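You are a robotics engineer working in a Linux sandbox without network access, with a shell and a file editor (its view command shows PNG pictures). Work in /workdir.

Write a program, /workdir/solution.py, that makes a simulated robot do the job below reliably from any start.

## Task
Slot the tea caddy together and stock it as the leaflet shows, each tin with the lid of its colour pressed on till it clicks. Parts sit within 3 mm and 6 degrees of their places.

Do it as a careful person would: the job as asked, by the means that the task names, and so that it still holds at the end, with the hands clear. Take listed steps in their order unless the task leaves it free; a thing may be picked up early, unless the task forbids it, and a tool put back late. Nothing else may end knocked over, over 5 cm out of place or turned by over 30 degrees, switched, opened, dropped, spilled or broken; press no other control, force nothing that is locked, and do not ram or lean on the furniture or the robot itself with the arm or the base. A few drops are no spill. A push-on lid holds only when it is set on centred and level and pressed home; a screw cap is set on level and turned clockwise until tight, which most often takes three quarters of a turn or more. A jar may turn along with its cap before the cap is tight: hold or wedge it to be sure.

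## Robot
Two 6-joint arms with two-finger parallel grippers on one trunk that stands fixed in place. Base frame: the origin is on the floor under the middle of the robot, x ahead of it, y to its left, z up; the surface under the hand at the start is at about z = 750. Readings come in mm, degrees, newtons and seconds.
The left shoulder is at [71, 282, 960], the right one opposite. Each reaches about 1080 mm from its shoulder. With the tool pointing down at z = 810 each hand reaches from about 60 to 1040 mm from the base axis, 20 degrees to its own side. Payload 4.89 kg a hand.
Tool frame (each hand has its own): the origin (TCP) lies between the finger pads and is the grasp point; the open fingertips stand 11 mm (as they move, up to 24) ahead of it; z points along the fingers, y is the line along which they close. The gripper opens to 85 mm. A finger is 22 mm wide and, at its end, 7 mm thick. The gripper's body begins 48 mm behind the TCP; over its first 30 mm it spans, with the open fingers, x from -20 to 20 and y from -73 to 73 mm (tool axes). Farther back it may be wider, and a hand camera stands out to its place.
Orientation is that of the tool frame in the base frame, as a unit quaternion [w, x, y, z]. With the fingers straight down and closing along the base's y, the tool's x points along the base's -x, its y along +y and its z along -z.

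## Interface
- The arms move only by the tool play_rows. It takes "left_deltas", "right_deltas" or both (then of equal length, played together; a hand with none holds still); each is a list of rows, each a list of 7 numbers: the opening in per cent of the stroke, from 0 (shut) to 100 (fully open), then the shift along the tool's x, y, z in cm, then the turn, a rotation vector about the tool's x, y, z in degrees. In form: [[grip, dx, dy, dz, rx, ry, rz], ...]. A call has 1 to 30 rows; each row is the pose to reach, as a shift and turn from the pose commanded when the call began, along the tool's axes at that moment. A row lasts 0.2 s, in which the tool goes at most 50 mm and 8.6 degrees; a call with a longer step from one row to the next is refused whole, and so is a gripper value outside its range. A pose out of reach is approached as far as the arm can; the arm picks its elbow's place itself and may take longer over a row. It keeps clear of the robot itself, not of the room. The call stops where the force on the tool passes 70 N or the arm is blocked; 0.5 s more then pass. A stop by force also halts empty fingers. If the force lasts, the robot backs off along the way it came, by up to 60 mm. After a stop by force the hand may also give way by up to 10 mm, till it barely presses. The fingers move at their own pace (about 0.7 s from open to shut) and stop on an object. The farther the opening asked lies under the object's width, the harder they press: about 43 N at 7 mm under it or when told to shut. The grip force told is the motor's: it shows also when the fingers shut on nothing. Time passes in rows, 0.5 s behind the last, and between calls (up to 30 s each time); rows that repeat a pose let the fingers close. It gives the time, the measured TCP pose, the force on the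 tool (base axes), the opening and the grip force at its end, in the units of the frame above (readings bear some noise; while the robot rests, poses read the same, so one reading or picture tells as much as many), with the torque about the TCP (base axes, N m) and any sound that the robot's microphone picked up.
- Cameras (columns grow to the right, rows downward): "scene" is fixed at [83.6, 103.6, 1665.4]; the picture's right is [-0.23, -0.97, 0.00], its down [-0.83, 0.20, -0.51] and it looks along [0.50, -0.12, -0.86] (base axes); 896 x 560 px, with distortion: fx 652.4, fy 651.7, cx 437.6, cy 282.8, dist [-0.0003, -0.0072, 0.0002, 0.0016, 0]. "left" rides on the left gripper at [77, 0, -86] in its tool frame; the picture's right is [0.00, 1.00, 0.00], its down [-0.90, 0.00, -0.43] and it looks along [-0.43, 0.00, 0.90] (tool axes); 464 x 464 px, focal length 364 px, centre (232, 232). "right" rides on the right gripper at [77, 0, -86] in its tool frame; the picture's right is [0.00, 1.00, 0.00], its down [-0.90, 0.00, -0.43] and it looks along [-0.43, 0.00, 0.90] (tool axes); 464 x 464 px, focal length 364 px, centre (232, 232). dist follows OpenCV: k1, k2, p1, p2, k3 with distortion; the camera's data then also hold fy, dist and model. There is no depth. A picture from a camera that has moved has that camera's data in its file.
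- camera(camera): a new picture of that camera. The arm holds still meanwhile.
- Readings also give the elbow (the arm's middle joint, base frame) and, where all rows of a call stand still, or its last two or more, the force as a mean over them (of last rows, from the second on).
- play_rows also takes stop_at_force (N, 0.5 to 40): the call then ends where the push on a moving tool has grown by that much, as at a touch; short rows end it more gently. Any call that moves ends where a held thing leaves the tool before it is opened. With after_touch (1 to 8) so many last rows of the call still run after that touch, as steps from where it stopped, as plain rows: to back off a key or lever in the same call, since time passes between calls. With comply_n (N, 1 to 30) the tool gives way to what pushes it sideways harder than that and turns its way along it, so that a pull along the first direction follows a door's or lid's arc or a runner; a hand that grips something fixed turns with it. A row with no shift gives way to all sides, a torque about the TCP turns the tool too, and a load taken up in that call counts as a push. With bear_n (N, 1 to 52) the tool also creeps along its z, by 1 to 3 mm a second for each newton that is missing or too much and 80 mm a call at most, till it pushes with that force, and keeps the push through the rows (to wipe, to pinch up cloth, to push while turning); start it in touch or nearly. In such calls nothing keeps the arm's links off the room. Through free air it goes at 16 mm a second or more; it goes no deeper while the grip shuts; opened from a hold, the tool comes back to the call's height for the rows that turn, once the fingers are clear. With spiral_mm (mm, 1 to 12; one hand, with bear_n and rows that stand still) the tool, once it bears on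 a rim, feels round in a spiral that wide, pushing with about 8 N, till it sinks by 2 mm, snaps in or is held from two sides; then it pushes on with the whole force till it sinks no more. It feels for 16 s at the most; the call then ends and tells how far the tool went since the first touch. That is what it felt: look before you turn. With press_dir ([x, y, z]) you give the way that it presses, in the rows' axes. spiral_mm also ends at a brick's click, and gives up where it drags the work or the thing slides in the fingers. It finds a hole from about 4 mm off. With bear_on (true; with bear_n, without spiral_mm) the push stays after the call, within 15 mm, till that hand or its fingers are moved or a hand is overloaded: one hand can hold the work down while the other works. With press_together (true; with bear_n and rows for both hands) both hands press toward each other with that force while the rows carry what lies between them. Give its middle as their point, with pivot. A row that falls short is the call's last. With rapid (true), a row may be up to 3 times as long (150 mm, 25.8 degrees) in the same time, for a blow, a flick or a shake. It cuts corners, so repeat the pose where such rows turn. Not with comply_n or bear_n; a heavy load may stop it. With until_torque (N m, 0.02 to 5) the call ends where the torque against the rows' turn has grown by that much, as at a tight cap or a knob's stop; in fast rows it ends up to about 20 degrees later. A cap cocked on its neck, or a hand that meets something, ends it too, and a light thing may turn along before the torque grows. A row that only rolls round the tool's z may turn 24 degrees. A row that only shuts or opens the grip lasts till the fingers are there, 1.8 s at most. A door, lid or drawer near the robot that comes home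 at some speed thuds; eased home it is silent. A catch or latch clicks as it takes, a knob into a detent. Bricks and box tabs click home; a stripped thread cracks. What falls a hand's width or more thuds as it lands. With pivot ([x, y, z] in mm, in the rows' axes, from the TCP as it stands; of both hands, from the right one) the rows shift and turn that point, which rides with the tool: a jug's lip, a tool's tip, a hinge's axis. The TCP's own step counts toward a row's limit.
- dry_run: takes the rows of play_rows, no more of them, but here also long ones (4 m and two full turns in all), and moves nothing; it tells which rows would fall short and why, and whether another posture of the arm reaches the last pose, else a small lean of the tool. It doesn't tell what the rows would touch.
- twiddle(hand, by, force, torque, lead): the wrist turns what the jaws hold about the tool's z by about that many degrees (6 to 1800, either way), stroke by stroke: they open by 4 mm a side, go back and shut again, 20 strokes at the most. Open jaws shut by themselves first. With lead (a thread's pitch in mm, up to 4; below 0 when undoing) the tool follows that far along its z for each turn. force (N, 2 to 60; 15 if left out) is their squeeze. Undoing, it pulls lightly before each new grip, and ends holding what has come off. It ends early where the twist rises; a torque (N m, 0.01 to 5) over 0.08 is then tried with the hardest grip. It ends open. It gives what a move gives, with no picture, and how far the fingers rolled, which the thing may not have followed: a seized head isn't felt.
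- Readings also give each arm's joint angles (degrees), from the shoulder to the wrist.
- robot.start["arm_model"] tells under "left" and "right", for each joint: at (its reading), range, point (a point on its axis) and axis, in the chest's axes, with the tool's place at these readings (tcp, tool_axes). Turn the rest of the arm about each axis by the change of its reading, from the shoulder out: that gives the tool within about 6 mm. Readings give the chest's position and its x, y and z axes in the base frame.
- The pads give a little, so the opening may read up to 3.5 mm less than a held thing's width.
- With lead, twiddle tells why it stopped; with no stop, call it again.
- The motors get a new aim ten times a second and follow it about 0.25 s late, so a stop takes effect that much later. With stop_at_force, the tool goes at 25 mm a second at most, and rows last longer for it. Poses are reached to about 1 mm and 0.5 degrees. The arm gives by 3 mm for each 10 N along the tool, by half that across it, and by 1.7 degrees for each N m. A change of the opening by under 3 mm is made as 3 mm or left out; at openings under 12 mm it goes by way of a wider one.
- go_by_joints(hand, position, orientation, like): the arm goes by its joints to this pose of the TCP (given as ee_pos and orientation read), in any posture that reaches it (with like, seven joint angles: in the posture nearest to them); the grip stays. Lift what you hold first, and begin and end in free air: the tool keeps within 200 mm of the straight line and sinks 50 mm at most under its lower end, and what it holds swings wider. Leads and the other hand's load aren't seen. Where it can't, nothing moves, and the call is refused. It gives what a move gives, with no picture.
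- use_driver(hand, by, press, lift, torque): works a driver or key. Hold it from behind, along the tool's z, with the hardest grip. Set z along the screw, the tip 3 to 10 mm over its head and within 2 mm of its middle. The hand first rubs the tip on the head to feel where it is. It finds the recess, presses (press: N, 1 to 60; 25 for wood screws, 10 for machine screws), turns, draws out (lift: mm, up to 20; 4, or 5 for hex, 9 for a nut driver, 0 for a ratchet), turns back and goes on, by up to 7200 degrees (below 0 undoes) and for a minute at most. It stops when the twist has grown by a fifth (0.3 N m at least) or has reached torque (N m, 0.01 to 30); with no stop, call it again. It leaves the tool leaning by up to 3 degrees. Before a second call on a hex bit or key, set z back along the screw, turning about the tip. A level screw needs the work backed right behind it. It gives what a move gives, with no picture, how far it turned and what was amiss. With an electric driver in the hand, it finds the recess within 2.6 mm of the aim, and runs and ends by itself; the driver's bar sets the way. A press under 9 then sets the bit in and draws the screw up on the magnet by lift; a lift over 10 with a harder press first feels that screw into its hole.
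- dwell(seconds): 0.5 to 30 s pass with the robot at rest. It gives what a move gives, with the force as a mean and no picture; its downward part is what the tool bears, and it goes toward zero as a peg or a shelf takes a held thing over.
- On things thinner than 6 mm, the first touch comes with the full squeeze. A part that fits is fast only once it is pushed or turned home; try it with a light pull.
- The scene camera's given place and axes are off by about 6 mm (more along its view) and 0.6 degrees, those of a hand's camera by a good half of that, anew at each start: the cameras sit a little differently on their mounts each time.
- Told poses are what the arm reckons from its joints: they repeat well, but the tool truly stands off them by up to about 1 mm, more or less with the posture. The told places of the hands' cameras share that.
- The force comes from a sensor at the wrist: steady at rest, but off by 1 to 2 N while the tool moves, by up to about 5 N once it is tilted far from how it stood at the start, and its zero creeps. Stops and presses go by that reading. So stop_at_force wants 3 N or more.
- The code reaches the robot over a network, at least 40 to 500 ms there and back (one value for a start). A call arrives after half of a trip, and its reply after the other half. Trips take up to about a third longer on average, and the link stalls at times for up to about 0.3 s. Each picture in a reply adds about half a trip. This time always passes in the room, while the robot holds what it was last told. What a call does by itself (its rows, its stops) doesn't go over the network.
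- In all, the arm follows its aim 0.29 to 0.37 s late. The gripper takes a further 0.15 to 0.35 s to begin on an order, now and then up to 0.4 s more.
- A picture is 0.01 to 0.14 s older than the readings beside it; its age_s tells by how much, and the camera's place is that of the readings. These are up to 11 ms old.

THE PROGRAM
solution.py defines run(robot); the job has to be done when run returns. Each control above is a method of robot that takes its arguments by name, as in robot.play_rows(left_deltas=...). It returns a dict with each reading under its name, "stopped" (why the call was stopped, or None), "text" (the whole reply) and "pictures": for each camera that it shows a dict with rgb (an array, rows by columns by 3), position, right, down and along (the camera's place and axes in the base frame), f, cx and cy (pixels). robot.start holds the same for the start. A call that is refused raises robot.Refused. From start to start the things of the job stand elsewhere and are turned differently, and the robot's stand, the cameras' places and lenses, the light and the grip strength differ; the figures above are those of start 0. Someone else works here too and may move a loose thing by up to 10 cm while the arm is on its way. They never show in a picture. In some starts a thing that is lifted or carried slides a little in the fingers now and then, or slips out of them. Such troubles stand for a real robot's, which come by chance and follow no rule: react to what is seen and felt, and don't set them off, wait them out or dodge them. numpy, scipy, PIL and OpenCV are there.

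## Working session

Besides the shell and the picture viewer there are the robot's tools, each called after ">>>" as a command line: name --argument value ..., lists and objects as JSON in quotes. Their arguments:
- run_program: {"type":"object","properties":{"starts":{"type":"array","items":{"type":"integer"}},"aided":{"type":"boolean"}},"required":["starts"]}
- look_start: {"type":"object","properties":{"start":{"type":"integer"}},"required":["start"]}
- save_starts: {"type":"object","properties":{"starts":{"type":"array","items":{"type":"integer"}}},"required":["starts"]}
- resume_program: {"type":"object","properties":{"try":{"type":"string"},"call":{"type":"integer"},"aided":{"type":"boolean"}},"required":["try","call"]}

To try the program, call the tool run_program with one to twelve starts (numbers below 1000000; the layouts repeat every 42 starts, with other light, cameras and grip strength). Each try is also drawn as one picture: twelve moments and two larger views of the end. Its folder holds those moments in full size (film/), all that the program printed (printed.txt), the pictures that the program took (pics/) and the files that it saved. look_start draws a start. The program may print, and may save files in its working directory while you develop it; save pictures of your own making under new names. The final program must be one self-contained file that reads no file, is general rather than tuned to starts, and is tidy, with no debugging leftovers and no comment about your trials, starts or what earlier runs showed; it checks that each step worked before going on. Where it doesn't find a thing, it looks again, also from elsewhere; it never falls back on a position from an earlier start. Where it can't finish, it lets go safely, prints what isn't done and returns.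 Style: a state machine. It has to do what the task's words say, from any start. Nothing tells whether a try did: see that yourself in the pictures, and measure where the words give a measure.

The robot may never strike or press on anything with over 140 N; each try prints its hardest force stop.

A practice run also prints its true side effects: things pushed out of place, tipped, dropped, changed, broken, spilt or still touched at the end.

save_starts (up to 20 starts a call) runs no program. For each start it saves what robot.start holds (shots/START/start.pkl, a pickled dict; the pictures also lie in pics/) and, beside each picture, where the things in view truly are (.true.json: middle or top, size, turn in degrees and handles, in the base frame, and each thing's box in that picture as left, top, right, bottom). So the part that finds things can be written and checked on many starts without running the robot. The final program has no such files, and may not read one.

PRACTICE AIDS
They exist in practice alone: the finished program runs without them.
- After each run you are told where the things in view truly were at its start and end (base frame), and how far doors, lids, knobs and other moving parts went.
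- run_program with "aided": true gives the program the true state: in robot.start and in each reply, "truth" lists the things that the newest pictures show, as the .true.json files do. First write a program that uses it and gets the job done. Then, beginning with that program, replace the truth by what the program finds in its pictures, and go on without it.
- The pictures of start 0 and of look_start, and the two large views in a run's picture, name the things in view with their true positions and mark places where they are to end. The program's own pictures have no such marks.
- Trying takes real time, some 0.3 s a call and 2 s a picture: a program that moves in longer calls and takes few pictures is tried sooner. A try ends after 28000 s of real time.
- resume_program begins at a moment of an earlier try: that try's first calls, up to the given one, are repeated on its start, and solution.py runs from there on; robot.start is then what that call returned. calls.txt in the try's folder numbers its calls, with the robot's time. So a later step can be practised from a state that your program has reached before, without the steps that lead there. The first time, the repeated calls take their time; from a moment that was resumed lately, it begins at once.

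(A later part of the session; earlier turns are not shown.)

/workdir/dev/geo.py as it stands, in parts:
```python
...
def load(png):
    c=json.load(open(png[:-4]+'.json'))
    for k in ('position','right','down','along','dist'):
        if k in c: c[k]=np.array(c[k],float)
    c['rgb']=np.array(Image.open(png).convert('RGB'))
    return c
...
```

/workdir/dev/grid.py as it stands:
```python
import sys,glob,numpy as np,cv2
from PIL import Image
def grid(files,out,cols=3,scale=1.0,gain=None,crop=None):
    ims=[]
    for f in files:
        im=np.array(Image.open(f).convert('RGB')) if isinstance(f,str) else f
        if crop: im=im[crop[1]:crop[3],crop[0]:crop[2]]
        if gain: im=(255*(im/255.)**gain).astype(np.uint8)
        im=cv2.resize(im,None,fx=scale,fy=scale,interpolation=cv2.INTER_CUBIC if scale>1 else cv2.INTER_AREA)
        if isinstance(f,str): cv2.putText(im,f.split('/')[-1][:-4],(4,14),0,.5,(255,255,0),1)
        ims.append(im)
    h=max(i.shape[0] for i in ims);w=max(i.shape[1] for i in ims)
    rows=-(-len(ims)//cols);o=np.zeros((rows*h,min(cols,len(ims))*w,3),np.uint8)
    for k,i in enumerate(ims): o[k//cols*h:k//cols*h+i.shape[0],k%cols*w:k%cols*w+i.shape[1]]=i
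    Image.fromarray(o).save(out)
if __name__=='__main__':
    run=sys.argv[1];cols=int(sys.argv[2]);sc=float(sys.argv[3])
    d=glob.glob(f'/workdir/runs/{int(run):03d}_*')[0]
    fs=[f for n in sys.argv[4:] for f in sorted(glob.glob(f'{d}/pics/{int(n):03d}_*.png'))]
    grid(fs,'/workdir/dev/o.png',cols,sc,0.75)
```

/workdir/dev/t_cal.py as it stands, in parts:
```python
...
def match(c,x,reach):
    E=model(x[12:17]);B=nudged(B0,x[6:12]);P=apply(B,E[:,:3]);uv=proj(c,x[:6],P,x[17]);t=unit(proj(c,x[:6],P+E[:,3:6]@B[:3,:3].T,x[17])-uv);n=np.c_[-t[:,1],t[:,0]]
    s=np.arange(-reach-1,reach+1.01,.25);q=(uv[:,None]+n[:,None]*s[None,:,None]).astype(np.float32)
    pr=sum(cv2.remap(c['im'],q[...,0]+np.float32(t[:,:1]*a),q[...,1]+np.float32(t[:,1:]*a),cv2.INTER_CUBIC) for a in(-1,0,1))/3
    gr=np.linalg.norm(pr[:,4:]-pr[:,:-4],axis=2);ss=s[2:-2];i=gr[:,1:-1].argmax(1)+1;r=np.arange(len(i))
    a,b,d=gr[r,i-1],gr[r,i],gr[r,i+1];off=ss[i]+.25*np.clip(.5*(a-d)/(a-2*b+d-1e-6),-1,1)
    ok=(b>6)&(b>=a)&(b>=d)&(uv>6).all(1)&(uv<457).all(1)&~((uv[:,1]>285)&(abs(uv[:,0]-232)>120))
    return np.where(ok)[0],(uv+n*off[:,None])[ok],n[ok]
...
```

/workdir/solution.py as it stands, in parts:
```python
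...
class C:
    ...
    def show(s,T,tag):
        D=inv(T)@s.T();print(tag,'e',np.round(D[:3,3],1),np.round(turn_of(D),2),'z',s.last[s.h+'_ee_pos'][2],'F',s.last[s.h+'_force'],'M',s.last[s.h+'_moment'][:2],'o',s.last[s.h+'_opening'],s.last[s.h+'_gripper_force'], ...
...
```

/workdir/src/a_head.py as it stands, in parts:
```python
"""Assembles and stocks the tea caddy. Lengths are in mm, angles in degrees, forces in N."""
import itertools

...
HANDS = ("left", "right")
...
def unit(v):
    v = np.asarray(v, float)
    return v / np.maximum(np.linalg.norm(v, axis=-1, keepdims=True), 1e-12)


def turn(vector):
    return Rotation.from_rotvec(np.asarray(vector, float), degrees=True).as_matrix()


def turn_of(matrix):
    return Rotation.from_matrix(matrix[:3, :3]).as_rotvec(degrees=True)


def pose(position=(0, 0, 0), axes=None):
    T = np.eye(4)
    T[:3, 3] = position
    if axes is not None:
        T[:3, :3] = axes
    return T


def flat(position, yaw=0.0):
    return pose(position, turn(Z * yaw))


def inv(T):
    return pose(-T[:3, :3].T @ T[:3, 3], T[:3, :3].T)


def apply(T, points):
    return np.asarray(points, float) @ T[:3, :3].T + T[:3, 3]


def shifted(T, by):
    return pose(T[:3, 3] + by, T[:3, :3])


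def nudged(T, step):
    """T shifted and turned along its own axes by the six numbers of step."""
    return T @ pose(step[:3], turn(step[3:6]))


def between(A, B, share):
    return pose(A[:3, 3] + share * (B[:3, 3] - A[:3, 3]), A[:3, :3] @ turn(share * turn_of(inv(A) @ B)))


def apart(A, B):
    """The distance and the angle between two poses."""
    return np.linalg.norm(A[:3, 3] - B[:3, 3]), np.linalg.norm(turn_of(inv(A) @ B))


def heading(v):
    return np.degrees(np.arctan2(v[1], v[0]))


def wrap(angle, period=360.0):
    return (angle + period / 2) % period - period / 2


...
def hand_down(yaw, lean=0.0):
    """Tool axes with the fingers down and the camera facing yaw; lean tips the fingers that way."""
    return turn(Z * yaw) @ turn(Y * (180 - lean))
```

```bash
cd /workdir
cat > src/b_solid.py <<'E'

# ---------------------------------------------------------------- solids

class Solid:
    """A box, or a cylinder about its own z, given by its pose and half sizes."""

    def __init__(self, T, half, cylinder=False):
        self.T, self.half, self.cylinder = T, np.asarray(half, float), cylinder

    def moved(self, T):
        return Solid(T @ self.T, self.half, self.cylinder)

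    def local(self, points):
        return (points - self.T[:3, 3]) @ self.T[:3, :3]

    def distance(self, points):
        q = np.abs(self.local(points))
        if self.cylinder:
            d = np.stack([np.hypot(q[..., 0], q[..., 1]) - self.half[0], q[..., 2] - self.half[2]], -1)
        else:
            d = q - self.half
        return np.linalg.norm(np.maximum(d, 0), axis=-1) + np.minimum(d.max(-1), 0)

    def hides(self, eye, points, grow=0.0):
        """For each point: whether the solid, grown by so much, lies between it and the eye."""
        start, half = self.local(eye), np.maximum(self.half + grow, 0.01)
        way = self.local(points) - start
        way = np.where(np.abs(way) < 1e-9, 1e-9, way)
        one, other = (-half - start) / way, (half - start) / way
        enter, leave = np.minimum(one, other).max(-1), np.maximum(one, other).min(-1)
        if self.cylinder:
            a, b = (way[..., :2] ** 2).sum(-1), way[..., :2] @ start[:2]
            root = np.sqrt(np.maximum(b * b - a * (start[:2] @ start[:2] - half[0] ** 2), 0))
            enter, leave = np.maximum(enter, (-b - root) / a), np.minimum(leave, (-b + root) / a)
        return (enter < leave) & (enter < 1) & (leave > 0)

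    def skin(self, spacing):
        """Points on the surface, at most about spacing apart."""
        steps = [np.linspace(-h, h, max(2, int(np.ceil(2 * h / spacing)) + 1)) for h in self.half]
        grid = np.stack(np.meshgrid(*steps), -1).reshape(-1, 3)
        grid = grid[(np.abs(grid) > self.half - 1e-6).any(1)]
        if self.cylinder:
            grid[:, :2] *= (np.abs(grid[:, :2]).max(1) / np.maximum(np.hypot(*grid[:, :2].T), 1e-9))[:, None]
        return apply(self.T, grid)

    def corners(self):
        return self.skin(self.half[0] / 3 if self.cylinder else np.inf)


def box(low, high):
    low, high = np.array(low, float), np.array(high, float)
    return Solid(pose((low + high) / 2), np.abs(high - low) / 2)


def drum(radius, low, high):
    return Solid(pose((0, 0, (low + high) / 2)), (radius, radius, (high - low) / 2), cylinder=True)


def nearest(points, solids, limit=60.0):
    """The distance of each point from the nearest solid, cut off at limit."""
    found = np.full(points.shape[:-1], limit)
    cloud = points.reshape(-1, 3)
    low, high = cloud.min(0), cloud.max(0)
    for solid in solids:
        extent = np.abs(solid.T[:3, :3]) @ solid.half + limit
        if (solid.T[:3, 3] + extent > low).all() and (solid.T[:3, 3] - extent < high).all():
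            found = np.minimum(found, solid.distance(points))
    return found


# ---------------------------------------------------------------- the gripper

STROKE = 85.0
FINGER_HALF_WIDTH = 11.0
CAMERA_PLACE = np.array([77.0, 0.0, -86.0])
CAMERA_VIEW = unit([-0.43, 0.0, 0.90])


def fingertip(opening):
    """How far the fingertips stand ahead of the TCP."""
    return np.sqrt(57.15 ** 2 - (opening / 2 - 5) ** 2) - 32.5


def finger_solids(opening):
    """Pads, pad carriers and links of both fingers, in the tool frame."""
    def link(a, b, half_width, half_thickness):
        middle, way = (np.array(a) + b) / 2, np.array(b) - a
        return Solid(pose((0, *middle), turn(X * heading(way))),
                     (half_width, np.linalg.norm(way) / 2 + 3, half_thickness))

    y, tip = opening / 2, fingertip(opening)
    pivot, knuckle = (y + 8.2, tip - 43), (y + 26, tip - 47)
    driver = (np.interp(opening, (0, 52, 85), (57, 62, 63)), np.interp(opening, (0, 52, 85), (-61, -74, -85)))
    one = [box((-FINGER_HALF_WIDTH, y, tip - 37.5), (FINGER_HALF_WIDTH, y + 7, tip)),
           box((-8, y + 7, tip - 40), (8, y + 13, tip - 5)),
           link(pivot, knuckle, 13.5, 6.5), link(knuckle, driver, 13.5, 6.5), link(pivot, (13.2, -75), 19.5, 6.5)]
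    return one + [solid.moved(flat((0, 0, 0), 180)) for solid in one]


PALM_SOLIDS = [box((-20, -25, -64), (20, 25, -48)), box((-20, -43, -97), (20, 43, -64)), drum(38, -160, -97),
               box((-56, -16, -120), (-28, 16, -80)), box((62, -17, -115), (98, 17, -80))]


@functools.lru_cache(maxsize=None)
def hand_points(opening):
    return np.vstack([s.skin(7.5) for s in finger_solids(opening)[::5]] +
                     [s.skin(11) for s in finger_solids(opening)] + [s.skin(16) for s in PALM_SOLIDS])

E
sed -i 's/^import itertools/import functools\nimport itertools/' src/a_head.py
cat > src/c_arm.py <<'E'

# ---------------------------------------------------------------- the arms

class Trouble(Exception):
    """A step did not work out; the state machine decides how to go on."""


class Slipped(Trouble):
    """What the hand held is no longer in it."""


UPPER_ARM, FOREARM, WRIST_SIDE, WRIST_AHEAD, WRIST_TO_TCP = 425.0, 392.2, 134.0, 100.0, 242.0
REACH = (150.0, 803.0)
ROLL_LIMIT = 168.0
ARM_MARGIN = 12.0
ROW_SHIFT, ROW_TURN, CALL_ROWS = 40.0, 7.5, 30


class Arm:
    """One arm: its kinematics, the room that it takes up, and its moves."""

    def __init__(self, robot, hand, readings):
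        self.robot, self.hand, self.readings = robot, hand, readings
        self.side = 1 if hand == "left" else -1
        self.shoulder = np.add(readings["chest position"], robot.start["arm_model"][hand]["point"][0])
        self.aim = self.tool
        self.grip = min(self.opening, STROKE)
        self.load = None
        self.mount = np.zeros(6)
        self.calibrated = False

    @property
    def tool(self):
        w, x, y, z = self.readings[self.hand + "_orientation"]
        return pose(self.readings[self.hand + "_ee_pos"], Rotation.from_quat([x, y, z, w]).as_matrix())

    @property
    def opening(self):
        return self.readings[self.hand + "_opening"]

    @property
    def force(self):
        return np.array(self.readings[self.hand + "_force"])

    def posture(self, poses):
        """For tool poses: which can be reached, the swing and roll angles, and balls that fill the links."""
        poses = np.asarray(poses).reshape(-1, 4, 4)
        x, z = poses[:, :3, 0], poses[:, :3, 2]
        wrist = poses[:, :3, 3] - WRIST_TO_TCP * z - self.shoulder
        radius = np.hypot(wrist[:, 0], wrist[:, 1])
        swing = np.arctan2(wrist[:, 1], wrist[:, 0]) + self.side * np.arcsin(np.minimum(WRIST_SIDE / radius, 1))
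        out = np.stack([np.cos(swing), np.sin(swing), 0 * swing], -1)
        left = np.cross(Z, out)
        ahead = unit(np.cross(z, left))
        roll = np.degrees(np.arctan2((x * np.cross(z, ahead)).sum(1), -(x * ahead).sum(1)))
        outward = self.side * left
        second = wrist - WRIST_AHEAD * ahead
        first = second + WRIST_SIDE * outward
        span = np.linalg.norm(first, axis=1)
        along = np.clip((UPPER_ARM ** 2 - FOREARM ** 2 + span ** 2) / (2 * span), -UPPER_ARM, UPPER_ARM)
        elbow = unit(first) * along[:, None] + np.cross(unit(first), left) * np.sqrt(UPPER_ARM ** 2 - along ** 2)[:, None]
        reachable = ((span > REACH[0]) & (span < REACH[1]) & (np.abs(roll) < ROLL_LIMIT) & (radius > WRIST_SIDE + 45)
                     & (np.abs((z * left).sum(1)) < 0.9) & (np.abs(swing) < np.radians(160)))
        balls = [(elbow * s - 138 * outward, 68 if s in (0, 1) else 52) for s in np.linspace(0, 1, 7)]
        balls += [(0 * elbow, 70), (elbow, 66)] + [(elbow + (first - elbow) * s, 44) for s in np.linspace(0.15, 0.85, 6)]
        balls += [(first + 25 * outward, 52), (first - 50 * outward, 44), (second - 25 * ahead, 50), (second, 50),
                  (wrist - 25 * z, 50), (wrist, 50), (wrist + 60 * z, 44)]
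        centres = np.stack([centre for centre, _ in balls], 1) + self.shoulder
        return reachable, np.degrees(swing), roll, centres, np.array([r for _, r in balls], float)

    def solids(self):
        """The room that this arm takes up now, as the other arm has to mind it."""
        _, _, _, centres, radii = self.posture(self.aim)
        balls = [drum(r, -r, r).moved(pose(c)) for c, r in zip(centres[0], radii)]
        return balls + [box((-60, -80, -160), (100, 80, 30)).moved(self.aim)]

    def arm_clearance(self, poses, solids):
        """For each pose, the room to spare round the links; far below zero where it is out of reach."""
        poses = np.asarray(poses).reshape(-1, 4, 4)
        reachable, _, _, centres, radii = self.posture(poses)
        spare = (nearest(centres[:, 1:], solids, 130.0) - radii[1:]).min(1)
        marks = np.array([[0, 0, 0], [0, 45, -60], [0, -45, -60], [70, 0, -97], [-25, 0, -100], [0, 0, -150]], float)
        hand = marks @ poses[:, :3, :3].transpose(0, 2, 1) + poses[:, None, :3, 3]
        hand = np.concatenate([hand, centres[:, -3:]], 1)
        gaps = np.linalg.norm(hand[:, :, None] - centres[:, None, :8], axis=-1) - radii[:8] - 40
        return np.where(reachable, np.minimum(spare, gaps.min((1, 2))) - ARM_MARGIN, -1000.0)

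    @staticmethod
    def hand_clearance(poses, points, solids):
        """For each pose, the least distance of these points of the tool frame from the solids."""
        poses = np.asarray(poses).reshape(-1, 4, 4)
        parts = [poses[i:i + 12] for i in range(0, len(poses), 12)]
        return np.concatenate([nearest(points @ p[:, :3, :3].transpose(0, 2, 1) + p[:, None, :3, 3], solids, 30.0).min(1)
                               for p in parts])

    def leg(self, A, B, step=ROW_SHIFT):
        """Poses from A to B, a row apart. The hand swings round the way that the wrist's range allows."""
        _, swing, roll, _, _ = self.posture([A, B])
        _, _, z, w = Rotation.from_matrix(B[:3, :3] @ A[:3, :3].T).as_quat()
        expected = swing[1] - swing[0] + roll[1] - roll[0]
        yaw = expected + wrap(2 * np.degrees(np.arctan2(z, w)) - expected)
        rest = turn_of(A[:3, :3].T @ turn(-Z * yaw) @ B[:3, :3])
        way = B[:3, 3] - A[:3, 3]
        count = int(np.ceil(max(np.linalg.norm(way) / step, np.hypot(yaw, np.linalg.norm(rest)) / ROW_TURN, 1)))
        return [pose(A[:3, 3] + s * way, turn(Z * yaw * s) @ A[:3, :3] @ turn(rest * s))
                for s in np.linspace(0, 1, count + 1)[1:]]

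    def swept(self):
        """Points of the hand and of what it holds, in the tool frame."""
        points = hand_points(round(self.opening))
        if self.load is not None:
            points = np.vstack([points, apply(self.load.in_hand, self.load.shape.skin)])
        return points

    def route(self, goal, solids, start=None, points=None):
        """Poses to pass on a free way to goal, or None."""
        start = self.aim if start is None else start
        points = self.swept() if points is None else points
        ends = np.array([start, goal])
        need_hand = np.minimum(self.hand_clearance(ends, points, solids) - 0.5, 18.0)
        need_arm = min(self.arm_clearance(ends, solids).min() - 1, 0.0)
        if self.arm_clearance(goal, solids)[0] < -ARM_MARGIN / 2:
            return None

        def free(A, B):
            path = np.array([A] + self.leg(A, B, 12.0))
            if np.abs(np.diff(self.posture(path)[2])).max() > 90:
                return False
            if A is start and need_arm < -100:
                path = path[np.argmax(self.posture(path)[0]):]
            if self.arm_clearance(path, solids).min() < max(need_arm, -100):
                return False
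            away = np.linalg.norm(path[:, None, :3, 3] - ends[:, :3, 3], axis=-1)
            need = np.minimum((need_hand + 0.15 * np.maximum(away - 70, 0)).min(1), 18.0)
            return (self.hand_clearance(path, points, solids) >= need).all()

        def exits(T, height):
            rise = max(height - T[2, 3], 0.0)
            inward = unit((self.shoulder - T[:3, 3]) * (1, 1, 0))
            for way in (Z, Z + 0.35 * inward, T[:3, 2] / min(T[2, 2], -0.5), Z + inward, Z - 0.5 * inward):
                yield shifted(T, rise * way)

        if free(start, goal):
            return [goal]
        for height in (900.0, 960.0, 1030.0, 1110.0):
            up = next((T for T in exits(start, height) if free(start, T)), None)
            over = next((T for T in exits(goal, height) if free(T, goal)), None)
            if up is None or over is None:
                continue
            if free(up, over):
                return [up, over, goal]
            for bearing, radius in itertools.product((30, 55, 5), (520, 380)):
                middle = self.shoulder + turn(-Z * self.side * bearing) @ (radius * X)
                middle[2] = height + 40
                first, second = pose(middle, up[:3, :3]), pose(middle, over[:3, :3])
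                if free(up, first) and free(first, second) and free(second, over):
                    return [up, first, second, over, goal]
        return None

    def play(self, poses, grip=None, **options):
        """One call of rows through these poses. Returns why it stopped, or None."""
        self.grip = self.grip if grip is None else min(grip, STROKE)
        steps = [inv(self.aim) @ T for T in poses]
        rows = [[100 * self.grip / STROKE, *map(float, D[:3, 3] / 10), *map(float, turn_of(D))] for D in steps]
        reply = self.robot.play_rows(**{self.hand + "_deltas": rows}, **options)
        self.readings.update(reply)
        stopped, tool = reply["stopped"], self.tool
        if stopped and "row's line" in stopped:
            line = [between(A, B, s) for A, B in zip([self.aim] + poses, poses) for s in np.linspace(0, 1, 21)]
            self.aim = min(line, key=lambda T: sum(apart(T, tool)))
        else:
            self.aim = tool if stopped else poses[-1]
        return stopped

    def settle(self):
        """In free air the arm stands where it was sent; if it does not, go on from where it is."""
        gap, angle = apart(self.aim, self.tool)
        if gap > 1.6 or angle > 0.8:
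            self.play([self.aim] * 2)
            gap, angle = apart(self.aim, self.tool)
            if gap > 1.6 or angle > 0.8:
                self.aim = self.tool

    def move(self, *goals, grip=None, step=ROW_SHIFT):
        """Goes through the poses in free air, easing into each."""
        for _ in range(2):
            path = []
            for A, B in zip((self.aim,) + goals, goals):
                if max(apart(A, B)) > 0.05 or B is goals[-1]:
                    leg = self.leg(A, B, step)
                    path += leg[:-1] + [between(([A] + leg)[-2], B, 0.7), B]
            while path:
                count = min(len(path), CALL_ROWS)
                while np.abs(np.cumsum([apart(A, B)[1] for A, B in zip([self.aim] + path, path[:count])]))[-1] > 170:
                    count -= 1
                stopped = self.play(path[:count], grip)
                path = path[count:]
                self.check_load()
                if stopped:
                    raise Trouble(f"the {self.hand} arm {stopped}")
            self.settle()
            if apart(self.aim, goals[-1])[0] < 0.01:
                return
            goals = goals[-1:]
        if apart(self.tool, goals[-1])[0] > 3:
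            raise Trouble(f"the {self.hand} arm fell short of its goal")

    def check_load(self):
        if self.load is not None and self.opening < self.load.width - min(6.0, 0.6 * self.load.width):
            raise Slipped(f"the {self.load.name} slipped out of the fingers")

    def set_grip(self, opening):
        self.play([self.aim], opening)

    def feel(self, goal, force, step=2.0):
        """Goes straight to goal until the push has grown by force. Returns whether it touched."""
        while max(apart(self.aim, goal)) > 0.02:
            if self.play(self.leg(self.aim, goal, step)[:CALL_ROWS], stop_at_force=force):
                self.check_load()
                return True
        self.check_load()
        return False

    def picture(self):
        reply = self.robot.camera(camera=self.hand)
        self.readings.update(reply)
        return View(reply["pictures"][self.hand], self)

E
cat > src/d_view.py <<'E'

# ---------------------------------------------------------------- pictures

def lookup(image, uv):
    """The image's values at pixel places of any array shape."""
    cloud = uv.reshape(-1, 2).astype(np.float32)
    rows = -(-len(cloud) // 1024)
    cloud = np.resize(cloud, (max(rows, 1), 1024, 2))
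    found = cv2.remap(image, cloud, None, cv2.INTER_LINEAR, borderMode=cv2.BORDER_CONSTANT, borderValue=0)
    return found.reshape(-1, *image.shape[2:])[:uv[..., 0].size].reshape(uv.shape[:-1] + image.shape[2:])


class View:
    """A picture with its camera; that of a hand follows the calibration of that hand's mount."""

    def __init__(self, picture, arm=None):
        self.rgb = np.asarray(picture["rgb"])[..., :3]
        axes = np.stack([picture["right"], picture["down"], picture["along"]], 1)
        self.told = pose(picture["position"], Rotation.from_matrix(axes).as_matrix())
        self.focal = np.array([picture["f"], picture.get("fy", picture["f"])])
        self.centre = np.array([picture["cx"], picture["cy"]]) - 0.5
        self.dist = picture.get("dist")
        self.arm = arm
        self.tool, self.opening = (arm.tool, arm.opening) if arm else (None, None)

    @property
    def camera(self):
        return nudged(self.told, self.arm.mount) if self.arm else self.told

    @property
    def eye(self):
        return self.camera[:3, 3]

    def project(self, points, camera=None):
        q = apply(inv(self.camera if camera is None else camera), points)
        depth = np.maximum(q[..., 2], 1.0)
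        x, y = np.clip(q[..., 0] / depth, -3, 3), np.clip(q[..., 1] / depth, -3, 3)
        if self.dist is not None:
            k1, k2, p1, p2, k3 = self.dist
            r2 = np.minimum(x * x + y * y, 1.5)
            gain = 1 + r2 * (k1 + r2 * (k2 + r2 * k3))
            x, y = x * gain + 2 * p1 * x * y + p2 * (r2 + 2 * x * x), y * gain + p1 * (r2 + 2 * y * y) + 2 * p2 * x * y
        return np.stack([x, y], -1) * self.focal + self.centre

    def cover(self, solids, grow=0):
        """The pixels that the solids take up, grown by so many pixels."""
        mask = np.zeros(self.rgb.shape[:2], np.uint8)
        back = inv(self.camera)
        for solid in solids:
            corners = solid.corners()
            if (apply(back, corners)[:, 2] < 5).any():
                corners = solid.skin(solid.half.max() / 8)
                corners = corners[apply(back, corners)[:, 2] > 5]
            if len(corners) > 2:
                cv2.fillConvexPoly(mask, cv2.convexHull(self.project(corners).round().astype(np.int32)), 1)
        return cv2.dilate(mask, np.ones((2 * grow + 1, 2 * grow + 1), np.uint8)) > 0

    @functools.cached_property
    def clear(self):
        """1 where a pixel shows the room, 0 at the border and behind the hand's own fingers."""
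        mask = np.zeros(self.rgb.shape[:2], np.float32)
        mask[3:-3, 3:-3] = 1
        if self.arm:
            fingers = [s.moved(self.tool) for s in finger_solids(self.opening) + PALM_SOLIDS[:2]]
            mask[self.cover(fingers, 3 if self.arm.calibrated else 14)] = 0
        return mask

    @functools.cached_property
    def smooth(self):
        return cv2.GaussianBlur(self.rgb.astype(np.float32), (0, 0), 0.7)

    @functools.cached_property
    def gradients(self):
        """Per pixel the sums over the colours of gx*gx, gx*gy and gy*gy, in units of the picture's grain."""
        image = cv2.GaussianBlur(self.rgb.astype(np.float32), (0, 0), 1.1)
        gx, gy = cv2.Sobel(image, -1, 1, 0) / 8, cv2.Sobel(image, -1, 0, 1) / 8
        tensor = np.stack([(gx * gx).sum(2), (gx * gy).sum(2), (gy * gy).sum(2)], -1)
        return tensor / max(np.percentile(tensor[::3, ::3, 0] + tensor[::3, ::3, 2], 40), 0.3)

    def edginess(self, uv, normal):
        """From 0 to 1: how clearly an edge with this normal passes through each pixel place."""
        xx, xy, yy = np.moveaxis(lookup(self.gradients, uv), -1, 0)
        across = xx * normal[..., 0] ** 2 + 2 * xy * normal[..., 0] * normal[..., 1] + yy * normal[..., 1] ** 2
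        strength = np.maximum(np.sqrt(np.maximum(across, 0)) - np.sqrt(np.maximum(xx + yy - across, 0)) - 0.7, 0)
        return strength / (strength + 4.0)

    def snap(self, uv, normal, reach):
        """The offset along the normal to the best edge within reach, and whether there is one."""
        steps = np.arange(-reach - 0.75, reach + 0.76, 0.25)
        along = np.stack([normal[:, 1], -normal[:, 0]], -1)
        line = uv[:, None] + normal[:, None] * steps[:, None]
        profile = sum(lookup(self.smooth, line + k * along[:, None]) for k in (-1.2, 0, 1.2)) / 3
        slope = np.linalg.norm(profile[:, 4:] - profile[:, :-4], axis=2)
        places = steps[3:-3]
        before, peak, after = slope[:, :-2], slope[:, 1:-1], slope[:, 2:]
        merit = np.where((peak >= before) & (peak >= after), peak / (1 + (places / reach) ** 2), 0)
        rows, best = np.arange(len(uv)), merit.argmax(1)
        before, peak, after = before[rows, best], peak[rows, best], after[rows, best]
        offset = places[best] + 0.125 * np.clip((after - before) / (2 * peak - before - after + 1e-6), -1, 1)
        weight = self.edginess(uv + normal * offset[:, None], normal) * (merit[rows, best] > 0)
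        return offset, weight


# ---------------------------------------------------------------- fitting shapes to pictures

class Shape:
    """The solids of a thing and the edges that it shows: straight lines, rims (radius, z) and round sides."""

    def __init__(self, solids, lines=(), rims=(), sides=(), spacing=4.0):
        self.solids, self.sides, self.spacing = solids, sides, spacing
        self.skin = np.vstack([s.skin(8.0) for s in solids])
        points, ways = [], []
        for a, b in lines:
            a, way = np.array(a, float), np.subtract(b, a)
            count = max(3, int(np.linalg.norm(way) / spacing))
            points.append(a + way * (np.arange(count)[:, None] + 1) / (count + 1))
            ways.append(np.tile(unit(way), (count, 1)))
        for radius, z in rims:
            angles = np.linspace(0, 2 * np.pi, int(2 * np.pi * radius / spacing), endpoint=False)
            ring = np.stack([np.cos(angles), np.sin(angles), 0 * angles], -1)
            points.append(radius * ring + z * Z)
            ways.append(np.cross(Z, ring))
        self.points, self.ways = np.vstack(points), np.vstack(ways)

    def at(self, T):
        return [solid.moved(T) for solid in self.solids]

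    def edges(self, T, view, hiders=()):
        """Points and directions, in the shape's frame, of the edges that this view can show."""
        eye = apply(inv(T), view.eye)
        points, ways = [self.points], [self.ways]
        for (radius, low, high), sign in itertools.product(self.sides, (1, -1)):
            if np.hypot(*eye[:2]) > radius + 5:
                angle = np.arctan2(eye[1], eye[0]) + sign * np.arccos(radius / np.hypot(*eye[:2]))
                heights = np.linspace(low, high, max(2, int((high - low) / self.spacing)) + 2)[1:-1, None]
                points.append(radius * np.array([np.cos(angle), np.sin(angle), 0]) + heights * Z)
                ways.append(np.tile(Z, (len(heights), 1)))
        points, ways = np.vstack(points), np.vstack(ways)
        placed = apply(T, points)
        uv = view.project(placed)
        seen = (lookup(view.clear, uv) > 0.99) & (np.linalg.norm(view.project(placed + ways @ T[:3, :3].T) - uv, axis=1) > 0.15)
        for solid in self.solids:
            seen &= ~solid.hides(eye, points, -0.25)
        points, ways, placed = points[seen], ways[seen], placed[seen]
        seen = np.ones(len(points), bool)
        for solid in hiders:
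            seen &= ~solid.hides(view.eye, placed + 2 * unit(view.eye - placed), 0.7)
        return points[seen], ways[seen]


def project_edges(view, poses, points, ways):
    """Pixel places and normals of edge points, for one pose or a stack of them."""
    axes = np.swapaxes(poses[..., :3, :3], -1, -2)
    placed = points @ axes + poses[..., None, :3, 3]
    uv = view.project(placed)
    along = unit(view.project(placed + ways @ axes) - uv)
    return uv, np.stack([-along[..., 1], along[..., 0]], -1)


def edge_scores(shape, poses, views, hiders=(), most=250):
    """For each of some nearby poses, from 0 to 1: how well the shape's edges are borne out."""
    poses = np.asarray(poses)
    total, count = np.zeros(len(poses)), 0
    middle = poses[np.linalg.norm(poses[:, :3, 3] - poses[:, :3, 3].mean(0), axis=1).argmin()]
    for view in views:
        points, ways = shape.edges(middle, view, hiders)
        every = len(points) // most + 1
        if len(points):
            total += every * view.edginess(*project_edges(view, poses, points[::every], ways[::every])).sum(1)
            count += len(points)
    return total / max(count, 20)


def pose_grid(T, **spans):
    """Poses round T; each of x, y, z, rx, ry, rz that is given as (half range, step) is varied."""
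    names = ("x", "y", "z", "rx", "ry", "rz")
    values = [np.arange(-round(spans[n][0] / spans[n][1]), round(spans[n][0] / spans[n][1]) + 1) * spans[n][1]
              if n in spans else [0.0] for n in names]
    steps = np.stack(np.meshgrid(*values), -1).reshape(-1, 6)
    grid = np.tile(np.eye(4), (len(steps), 1, 1))
    grid[:, :3, :3], grid[:, :3, 3] = turn(steps[:, 3:]), steps[:, :3]
    return T @ grid


def sweep(shape, T, views, hiders=(), **spans):
    """The pose of a grid round T at which the edges fit best."""
    grid = pose_grid(T, **spans)
    return grid[edge_scores(shape, grid, views, hiders).argmax()]


def refine(shape, T, views, slack, hiders=(), reaches=(3.0, 2.0, 1.5), arm=None, prior=None):
    """Fits the pose to the edges; slack is how far it may stray from the prior along and about its own axes.

    With arm, that hand's camera mount is fitted along. Returns the pose and the share of edge points borne out."""
    prior = T if prior is None else prior
    slack = np.r_[np.maximum(slack, 1e-3), [4.0] * 3 + [0.5] * 3 if arm else []]
    step = np.r_[(inv(prior) @ T)[:3, 3], turn_of(inv(prior) @ T), arm.mount if arm else []]
    support = 0.0
    for reach in reaches:
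        T, matches, count = nudged(prior, step), [], 0
        for view in views:
            points, ways = shape.edges(T, view, hiders)
            count += len(points)
            if len(points):
                uv, normal = project_edges(view, T, points, ways)
                offset, weight = view.snap(uv, normal, reach)
                matches.append((view, points, uv + normal * offset[:, None], normal, weight))
        if count < 8:
            return T, 0.0

        def misses(step):
            T = nudged(prior, step)
            return np.concatenate([((view.project(apply(T, points), nudged(view.told, step[6:]) if arm else None) - found)
                                    * normal).sum(1) for view, points, found, normal, _ in matches])

        weights = np.concatenate([match[4] for match in matches])
        miss = misses(step)
        slopes = np.stack([(misses(step + 0.01 * e) - miss) / 0.01 for e in np.eye(len(step))], 1)
        change = np.zeros(len(step))
        for k in range(6):
            w = weights / (1 + ((miss + slopes @ change) / (reach / min(1 + k, 3.5))) ** 2)
            change = -np.linalg.solve((slopes.T * w) @ slopes + np.diag(slack ** -2.0), (slopes.T * w) @ miss + step / slack ** 2)
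        step = step + change
        support = ((np.abs(miss + slopes @ change) < 0.9) & (weights > 0.15)).sum() / max(count, 20)
        if arm:
            arm.mount = step[6:]
    return nudged(prior, step), support

E
cat > dev/e5.py <<'E'
import pickle
U=np.array([.7071,-.7071,0]);V=np.array([.7071,.7071,0])
def run(robot):
    rd=dict(robot.start);L=Arm(robot,'left',rd);R=Arm(robot,'right',rd)
    F=flat(70*U+255*V+750*Z,-45)
    S=[box((0,0,-40),(700,1200,100)).moved(F),box((700,-2000,-750),(900,2000,1500)).moved(F),box((50,520,0),(520,850,270)).moved(F)]
    R.move(pose((300,-480,1100),hand_down(0)))
    log=[]
    def look(target,d,yaw,lean):
        A=hand_down(yaw,lean);T=pose(np.asarray(target)-A@CAMERA_VIEW*d-A@CAMERA_PLACE,A)
        r=L.route(T,S)
        if r is None: print('no route',target,yaw,lean);return
        L.move(*r);rep=robot.camera(camera='left');log.append((rep['pictures']['left'],L.tool,L.opening));print(len(r),np.round(apart(L.tool,T),2),rep['clock'])
    for yaw,lean,d in ((-45,-25,300),(-45,10,300),(45,-25,300),(45,5,280),(-135,-25,300),(-135,0,270)):
        look([447,103,770],d,yaw,lean)
    for t in ([653,-11,800],[901,123,800],[880,-40,760],[610,-70,780]):
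        for yaw,lean in((-45,20),(-90,15),(0,15),(-45,-10)):
            look(t,235,yaw,lean)
    look(apply(F,[430,60,20]),250,-45,20);look(apply(F,[430,60,20]),250,45,20)
    pickle.dump(log,open('log.pkl','wb'))
E
cat src/[a-d]_*.py dev/e5.py > solution.py
```

```text
(no output)
```

>>> run_program --starts '[0]'

```text
start 0: the program crashed; ended at 6 s after 3 calls; force stops 0; side effects: none; picture: runs/008_start0/film.png
truly, at the start (base frame, mm): caddy base middle [447.0, 103.0, 760.0], turned -50.0 degrees; short wall middle [643.0, 262.0, 785.0], turned 45.0 degrees; short wall middle [668.0, 238.0, 785.0], turned 45.0 degrees; short wall middle [692.0, 214.0, 785.0], turned 45.0 degrees; short wall middle [716.0, 189.0, 785.0], turned 45.0 degrees; long wall middle [619.0, 286.0, 780.0], turned 45.0 degrees; long wall middle [595.0, 310.0, 780.0], turned 45.0 degrees; tall wall middle [571.0, 334.0, 810.0], turned 45.0 degrees; green tea tin middle [714.0, -70.0, 793.0], turned -44.0 degrees; red tea tin middle [828.0, -173.0, 790.0], turned -58.0 degrees; yellow tea tin middle [653.0, -11.0, 793.0], turned -44.0 degrees; white pot middle [901.0, 123.0, 794.0], turned 40.0 degrees; white name clip middle [572.0, -199.0, 755.0], turned -84.0 degrees; brown pot middle [725.0, -303.0, 794.0], turned -48.0 degrees; brown name clip middle [870.0, -28.0, 764.0], turned 27.0 degrees; blue pot middle [649.0, -141.0, 800.0], turned 117.0 degrees
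truly, at the end (base frame, mm): caddy base middle [447.0, 103.0, 760.0], turned -50.0 degrees; short wall middle [643.0, 262.0, 785.0], turned 45.0 degrees; short wall middle [668.0, 238.0, 785.0], turned 45.0 degrees; short wall middle [692.0, 214.0, 785.0], turned 45.0 degrees; short wall middle [716.0, 189.0, 785.0], turned 45.0 degrees; long wall middle [619.0, 286.0, 780.0], turned 45.0 degrees; long wall middle [595.0, 310.0, 780.0], turned 45.0 degrees; tall wall middle [571.0, 334.0, 810.0], turned 45.0 degrees; green tea tin middle [714.0, -70.0, 793.0], turned -44.0 degrees; red tea tin middle [828.0, -173.0, 790.0], turned -58.0 degrees; yellow tea tin middle [653.0, -11.0, 793.0], turned -44.0 degrees; white name clip middle [572.0, -199.0, 755.0], turned -84.0 degrees; brown pot middle [725.0, -303.0, 794.0], turned -48.0 degrees; blue pot middle [649.0, -141.0, 800.0], turned 117.0 degrees; blue name clip middle [767.0, -131.0, 766.0], turned -55.0 degrees; red tin lid middle [594.0, -73.0, 763.0], turned -44.0 degrees
Traceback (most recent call last):
  File "solution.py", line 661, in run
    look([447,103,770],d,yaw,lean)
    ~~~~^^^^^^^^^^^^^^^^^^^^^^^^^^
  File "solution.py", line 659, in look
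    L.move(*r);rep=robot.camera(camera='left');log.append((rep['pictures']['left'],L.tool,L.opening));print(len(r),np.round(apart(L.tool,T),2),rep['clock'])
                                                                                                                                               ~~~^^^^^^^^^
KeyError: 'clock'
```

>>> run_program --starts '[0]'

```text
start 0: the program ran to its end; ended at 81 s after 48 calls; force stops 0; side effects: none; picture: runs/009_start0/film.png
truly, at the start (base frame, mm): caddy base middle [447.0, 103.0, 760.0], turned -50.0 degrees; short wall middle [643.0, 262.0, 785.0], turned 45.0 degrees; short wall middle [668.0, 238.0, 785.0], turned 45.0 degrees; short wall middle [692.0, 214.0, 785.0], turned 45.0 degrees; short wall middle [716.0, 189.0, 785.0], turned 45.0 degrees; long wall middle [619.0, 286.0, 780.0], turned 45.0 degrees; long wall middle [595.0, 310.0, 780.0], turned 45.0 degrees; tall wall middle [571.0, 334.0, 810.0], turned 45.0 degrees; green tea tin middle [714.0, -70.0, 793.0], turned -44.0 degrees; red tea tin middle [828.0, -173.0, 790.0], turned -58.0 degrees; yellow tea tin middle [653.0, -11.0, 793.0], turned -44.0 degrees; white pot middle [901.0, 123.0, 794.0], turned 40.0 degrees; white name clip middle [572.0, -199.0, 755.0], turned -84.0 degrees; brown pot middle [725.0, -303.0, 794.0], turned -48.0 degrees; brown name clip middle [870.0, -28.0, 764.0], turned 27.0 degrees; blue pot middle [649.0, -141.0, 800.0], turned 117.0 degrees
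truly, at the end (base frame, mm): caddy base middle [447.0, 103.0, 760.0], turned -50.0 degrees; short wall middle [643.0, 262.0, 785.0], turned 45.0 degrees; short wall middle [668.0, 238.0, 785.0], turned 45.0 degrees; short wall middle [692.0, 214.0, 785.0], turned 45.0 degrees; short wall middle [716.0, 189.0, 785.0], turned 45.0 degrees; long wall middle [619.0, 286.0, 780.0], turned 45.0 degrees; long wall middle [595.0, 310.0, 780.0], turned 45.0 degrees; tall wall middle [571.0, 334.0, 810.0], turned 45.0 degrees; green tea tin middle [714.0, -70.0, 793.0], turned -44.0 degrees; red tea tin middle [828.0, -173.0, 790.0], turned -58.0 degrees; yellow tea tin middle [653.0, -11.0, 793.0], turned -44.0 degrees; white pot middle [901.0, 123.0, 794.0], turned 40.0 degrees; white name clip middle [572.0, -199.0, 755.0], turned -84.0 degrees; brown pot middle [725.0, -303.0, 794.0], turned -48.0 degrees; brown name clip middle [870.0, -28.0, 764.0], turned 27.0 degrees; blue pot middle [649.0, -141.0, 800.0], turned 117.0 degrees
1 [0.31 0.22] 5.8 (['stopped', 'text', 'taken', 'pictures'], 'taken')
1 [0.82 0.23] 8.0 
1 [0.72 0.17] 11.7 
1 [0.72 0.06] 13.7 
1 [0.55 0.28] 20.8 
1 [0.78 0.12] 22.7 
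1 [0.37 0.2 ] 26.5 
1 [0.21 0.18] 29.1 
1 [0.72 0.26] 32.6 
1 [0.65 0.07] 35.2 
1 [0.47 0.27] 37.9 
5 [0.64 0.17] 45.9 
5 [0.47 0.35] 54.9 
no route [901, 123, 800] -45 -10
1 [0.37 0.21] 57.7 
1 [0.4  0.15] 60.3 
1 [0.51 0.13] 63.8 
no route [880, -40, 760] -45 -10
1 [0.37 0.24] 66.4 
1 [0.78 0.22] 69.0 
1 [0.37 0.26] 72.5 
1 [0.67 0.31] 75.1 
1 [0.33 0.2 ] 77.2 
1 [0.64 0.14] 81.1
```

```bash
cd /workdir/dev; cat > L.py <<'E'
import glob,pickle,json,sys,types,time
src=''.join(open(f).read() for f in sorted(glob.glob('/workdir/src/[a-z]_*.py')))
open('/tmp/allsrc.py','w').write(src)
exec(compile(src,'/tmp/allsrc.py','exec'))
from grid import grid
from PIL import Image
np.set_printoptions(suppress=True,precision=2,linewidth=170)
U=np.array([.7071,-.7071,0]);V=np.array([.7071,.7071,0])
def rundir(n): return glob.glob(f'/workdir/runs/{int(n):03d}_*')[0]
def fake(hand='left'): return types.SimpleNamespace(mount=np.zeros(6),calibrated=False,tool=None,opening=85,hand=hand)
def gam(im,g=.65): return (255*(im/255.)**g).astype(np.uint8)
def overlay(view,items,zoom=1,size=None,centre=None,hiders=(),col=(0,255,255)):
    im=cv2.resize(gam(view.rgb),None,fx=zoom,fy=zoom,interpolation=cv2.INTER_CUBIC)
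    for shape,T in items:
        p,w=shape.edges(T,view,hiders)
        for u in view.project(apply(T,p)):
            x,y=((u+.5)*zoom-.5).round().astype(int)
            im[max(y,0):y+1+(zoom>1.9),max(x,0):x+1+(zoom>1.9)]=col
    if size:
        c=(view.project(items[0][1][:3,3] if centre is None else centre)*zoom).astype(int)
        im=cv2.getRectSubPix(im,(size,size),(float(c[0]),float(c[1])))
    return im
def ruled(view,o,ex,ey,w,h,s,step=5):
    a,b=np.meshgrid((np.arange(w)-w/2)*s,(np.arange(h)-h/2)*s)
    uv=view.project(np.asarray(o,float)+a[...,None]*ex+b[...,None]*ey).astype(np.float32)
    im=gam(cv2.remap(view.rgb,uv,None,cv2.INTER_CUBIC))
    for k in range(-600,601,step):
        x=int(round(w/2+k/s));y=int(round(h/2+k/s))
        cv2.line(im,(x,h-8),(x,h),(255,255,0),1);cv2.putText(im,str(k),(x-8,h-12),0,.3,(255,255,0))
        cv2.line(im,(0,y),(8,y),(255,255,0),1);cv2.putText(im,str(k),(10,y+3),0,.3,(255,255,0))
        for j in range(-600,601,step): cv2.circle(im,(x,int(round(h/2+j/s))),0,(0,255,255),1)
    return im
E
cat > t2.py <<'E'
from L import *
log=pickle.load(open(rundir(9)+'/log.pkl','rb'));arm=fake();views=[]
for p,T,o in log: arm.tool,arm.opening=T,o;views.append(View(p,arm))
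print(np.array([np.r_[(inv(v.tool)@v.told)[:3,3],turn_of(inv(v.tool)@v.told)] for v in views]).std(0),(inv(views[0].tool)@views[0].told))
def rect(x0,y0,x1,y1,z): c=[(x0,y0,z),(x1,y0,z),(x1,y1,z),(x0,y1,z)];return list(zip(c,c[1:]+c[:1]))
BASE=Shape([box((-123,-90,0),(123,90,20))],rect(-123,-90,123,90,20))
B=flat([447,103,750],-50);t=time.time()
B,s=refine(BASE,B,views[:6],[10,10,3,.3,.3,3],reaches=(10,6,3,2,1.5),arm=arm);arm.calibrated=True
print(arm.mount,B[:3,3],heading(B[:3,0]),s,time.time()-t)
E
cat > t3.py <<'E'
from t2 import *
TIN=Shape([drum(26,0,62),drum(23.5,62,74)],rims=[(26,0),(23.5,74)],sides=[(26,2,60)],spacing=3)
POT=Shape([drum(25,0,66)],rims=[(25,0),(25,66)],sides=[(25,2,60)],spacing=3)
LID=Shape([drum(26,0,14)],rims=[(26,0),(26,14)],sides=[(26,1,13)],spacing=3)
ims=[]
for sh,p,vs,h in((TIN,[653,-11,756],views[6:10],40),(POT,[901,123,750],views[10:13],45),(LID,[594,-73,756],views[16:20],7)):
    T,s=refine(sh,flat(p),vs,[3,3,.5,0,0,0],reaches=(6,4,3,2));print(T[:3,3],s)
    ims+=[overlay(v,[(sh,T)],2.2,400,T[:3,3]+h*Z) for v in (vs[0],vs[2])]
    v=vs[0];d=unit((T[:3,3]-v.eye)*[1,1,0])
    ims.append(ruled(v,T[:3,3]-d*25.5+40*Z,np.cross(d,Z),-Z,400,400,.25))
grid(ims,'o.png',3,1)
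E
python3 t3.py
```

```text
[0.94 0.66 0.33 0.06 0.05 0.06] [[  0.    -0.9   -0.43  76.91]
 [  1.     0.     0.    -1.36]
 [ -0.    -0.43   0.9  -85.2 ]
 [  0.     0.     0.     1.  ]]
[-0.42 -1.72  1.64 -0.2  -0.08  0.08] [445.89 102.55 749.55] -50.58109982687411 1.0 0.28975391387939453
[652.3  -11.75 755.91] 0.76
[899.82 123.34 750.39] 0.6589595375722543
[592.49 -71.35 755.81] 0.4281609195402299
```

View /workdir/dev/o.png

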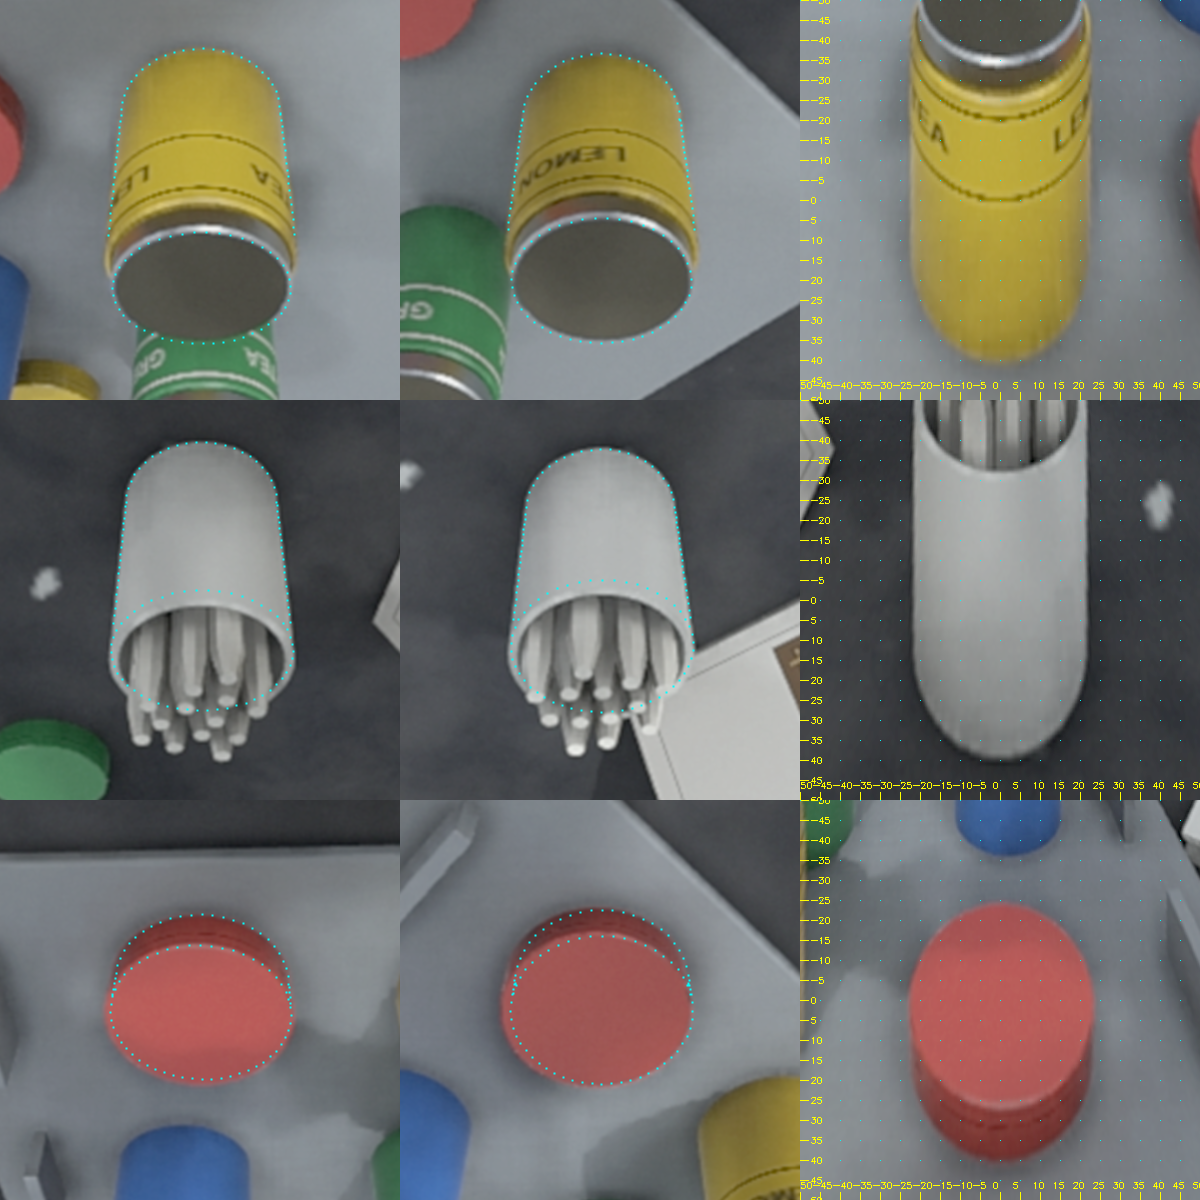

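```bash
cd /workdir/dev; cat > t4.py <<'E'
from t2 import *
for v in views:
    print(v.tool[:3,3],v.told[:3,3]-apply(v.tool,CAMERA_PLACE),turn_of(inv(v.tool)@v.told))
for s in range(0,32,3):
    d=pickle.load(open(f'../shots/{s}/start.pkl','rb'));o=[]
    for h in HANDS:
        w,x,y,z=d[h+'_orientation'];T=pose(d[h+'_ee_pos'],Rotation.from_quat([x,y,z,w]).as_matrix())
        o.append(d['pictures'][h]['position']-apply(T,CAMERA_PLACE))
    print(s,*o)
E
python3 t4.py
```

```text
[0.94 0.66 0.33 0.06 0.05 0.06] [[  0.    -0.9   -0.43  76.91]
 [  1.     0.     0.    -1.36]
 [ -0.    -0.43   0.9  -85.2 ]
 [  0.     0.     0.     1.  ]]
[-0.42 -1.72  1.64 -0.2  -0.08  0.08] [445.89 102.55 749.55] -50.58109982687411 1.0 0.279052734375
[468.7  81.4 959.2] [-1.14 -0.78 -0.76] [-20.05 -20.02  88.34]
[387.9 161.3 942.8] [-1.33 -0.64 -0.8 ] [-20.03 -20.    88.44]
[469.2 124.3 959.2] [-1.38 -0.14 -0.43] [-19.81 -20.01  88.35]
[405.8  61.3 931.9] [-1.09 -0.86 -0.39] [-19.99 -20.03  88.38]
[425.6  80.9 959.3] [-1.44 -0.69 -0.5 ] [-20.07 -19.98  88.3 ]
[474.6 130.7 926.9] [-1.46 -0.81 -0.14] [-19.96 -19.94  88.41]
[606.6  35.4 910.3] [-0.97 -0.69 -0.38] [-19.9  -20.07  88.39]
[653.1  45.2 915.3] [-1.22 -0.98 -0.57] [-20.04 -20.05  88.35]
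[597.5 -11.3 915.2] [-1.1  -0.58 -0.44] [-19.98 -20.06  88.45]
[651.6  -9.9 927.8] [-1.37 -1.05 -0.69] [-20.06 -19.97  88.36]
[854.3 170.1 910.1] [-1.05 -0.69 -0.39] [-19.94 -20.01  88.28]
[901.1 178.8 914.9] [-1.55 -0.58 -0.42] [-20.02 -20.01  88.29]
[844.8 123.  915. ] [-1.24 -0.75 -0.45] [-19.95 -20.05  88.26]
[833.1   6.5 869.9] [-0.85 -0.75 -0.62] [-19.97 -20.03  88.37]
[879.6  16.1 875.4] [-1.19 -1.09 -0.15] [-20.03 -19.92  88.34]
[823.5 -39.8 875.2] [-1.3  -1.05 -0.24] [-19.95 -19.98  88.33]
[563.1 -23.5 889.9] [-0.98 -0.74 -0.11] [-19.98 -19.95  88.44]
[610.3 -13.6 894.8] [-1.25 -1.19 -0.25] [-20.03 -19.96  88.42]
[554.2 -70.2 895.5] [-0.9  -0.5  -0.44] [-19.98 -20.03  88.48]
[608.7 -68.9 907.8] [-1.16 -1.06 -0.56] [-20.01 -19.95  88.31]
[522.3 -76.8 890.8] [-1.52 -0.58 -1.19] [-20.13 -20.11  88.43]
[ 522.3 -185.3  890.1] [-1.25 -0.67 -0.34] [-19.95 -20.05  88.38]
0 [-1.  -0.9 -0.5] [-0.   -0.05 -0.7 ]
3 [-0.4   0.87 -0.1 ] [-0.   -0.05 -0.2 ]
6 [ 0.3 -1.1 -0.5] [ 0.03  0.1  -0.25]
9 [-0.93 -0.79 -0.45] [ 0.1  0.3 -0.7]
12 [ 1.5  0.1 -0.4] [-0.  -0.1 -0.4]
15 [-0.4  1.3 -0.4] [ 0.1   0.05 -0.4 ]
18 [-0.1  1.2 -0.6] [ 0.47 -0.05 -0.55]
21 [ 1.77  0.2  -0.35] [ 0.1 -0.4 -0.7]
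24 [ 0.27  1.3  -0.35] [ 0.6  -0.45 -0.6 ]
27 [-0.3 -1.3 -0.6] [ 0.2  0.1 -0.6]
30 [ 0.9 -1.2 -0.4] [-0.1  0.4 -0.5]
```

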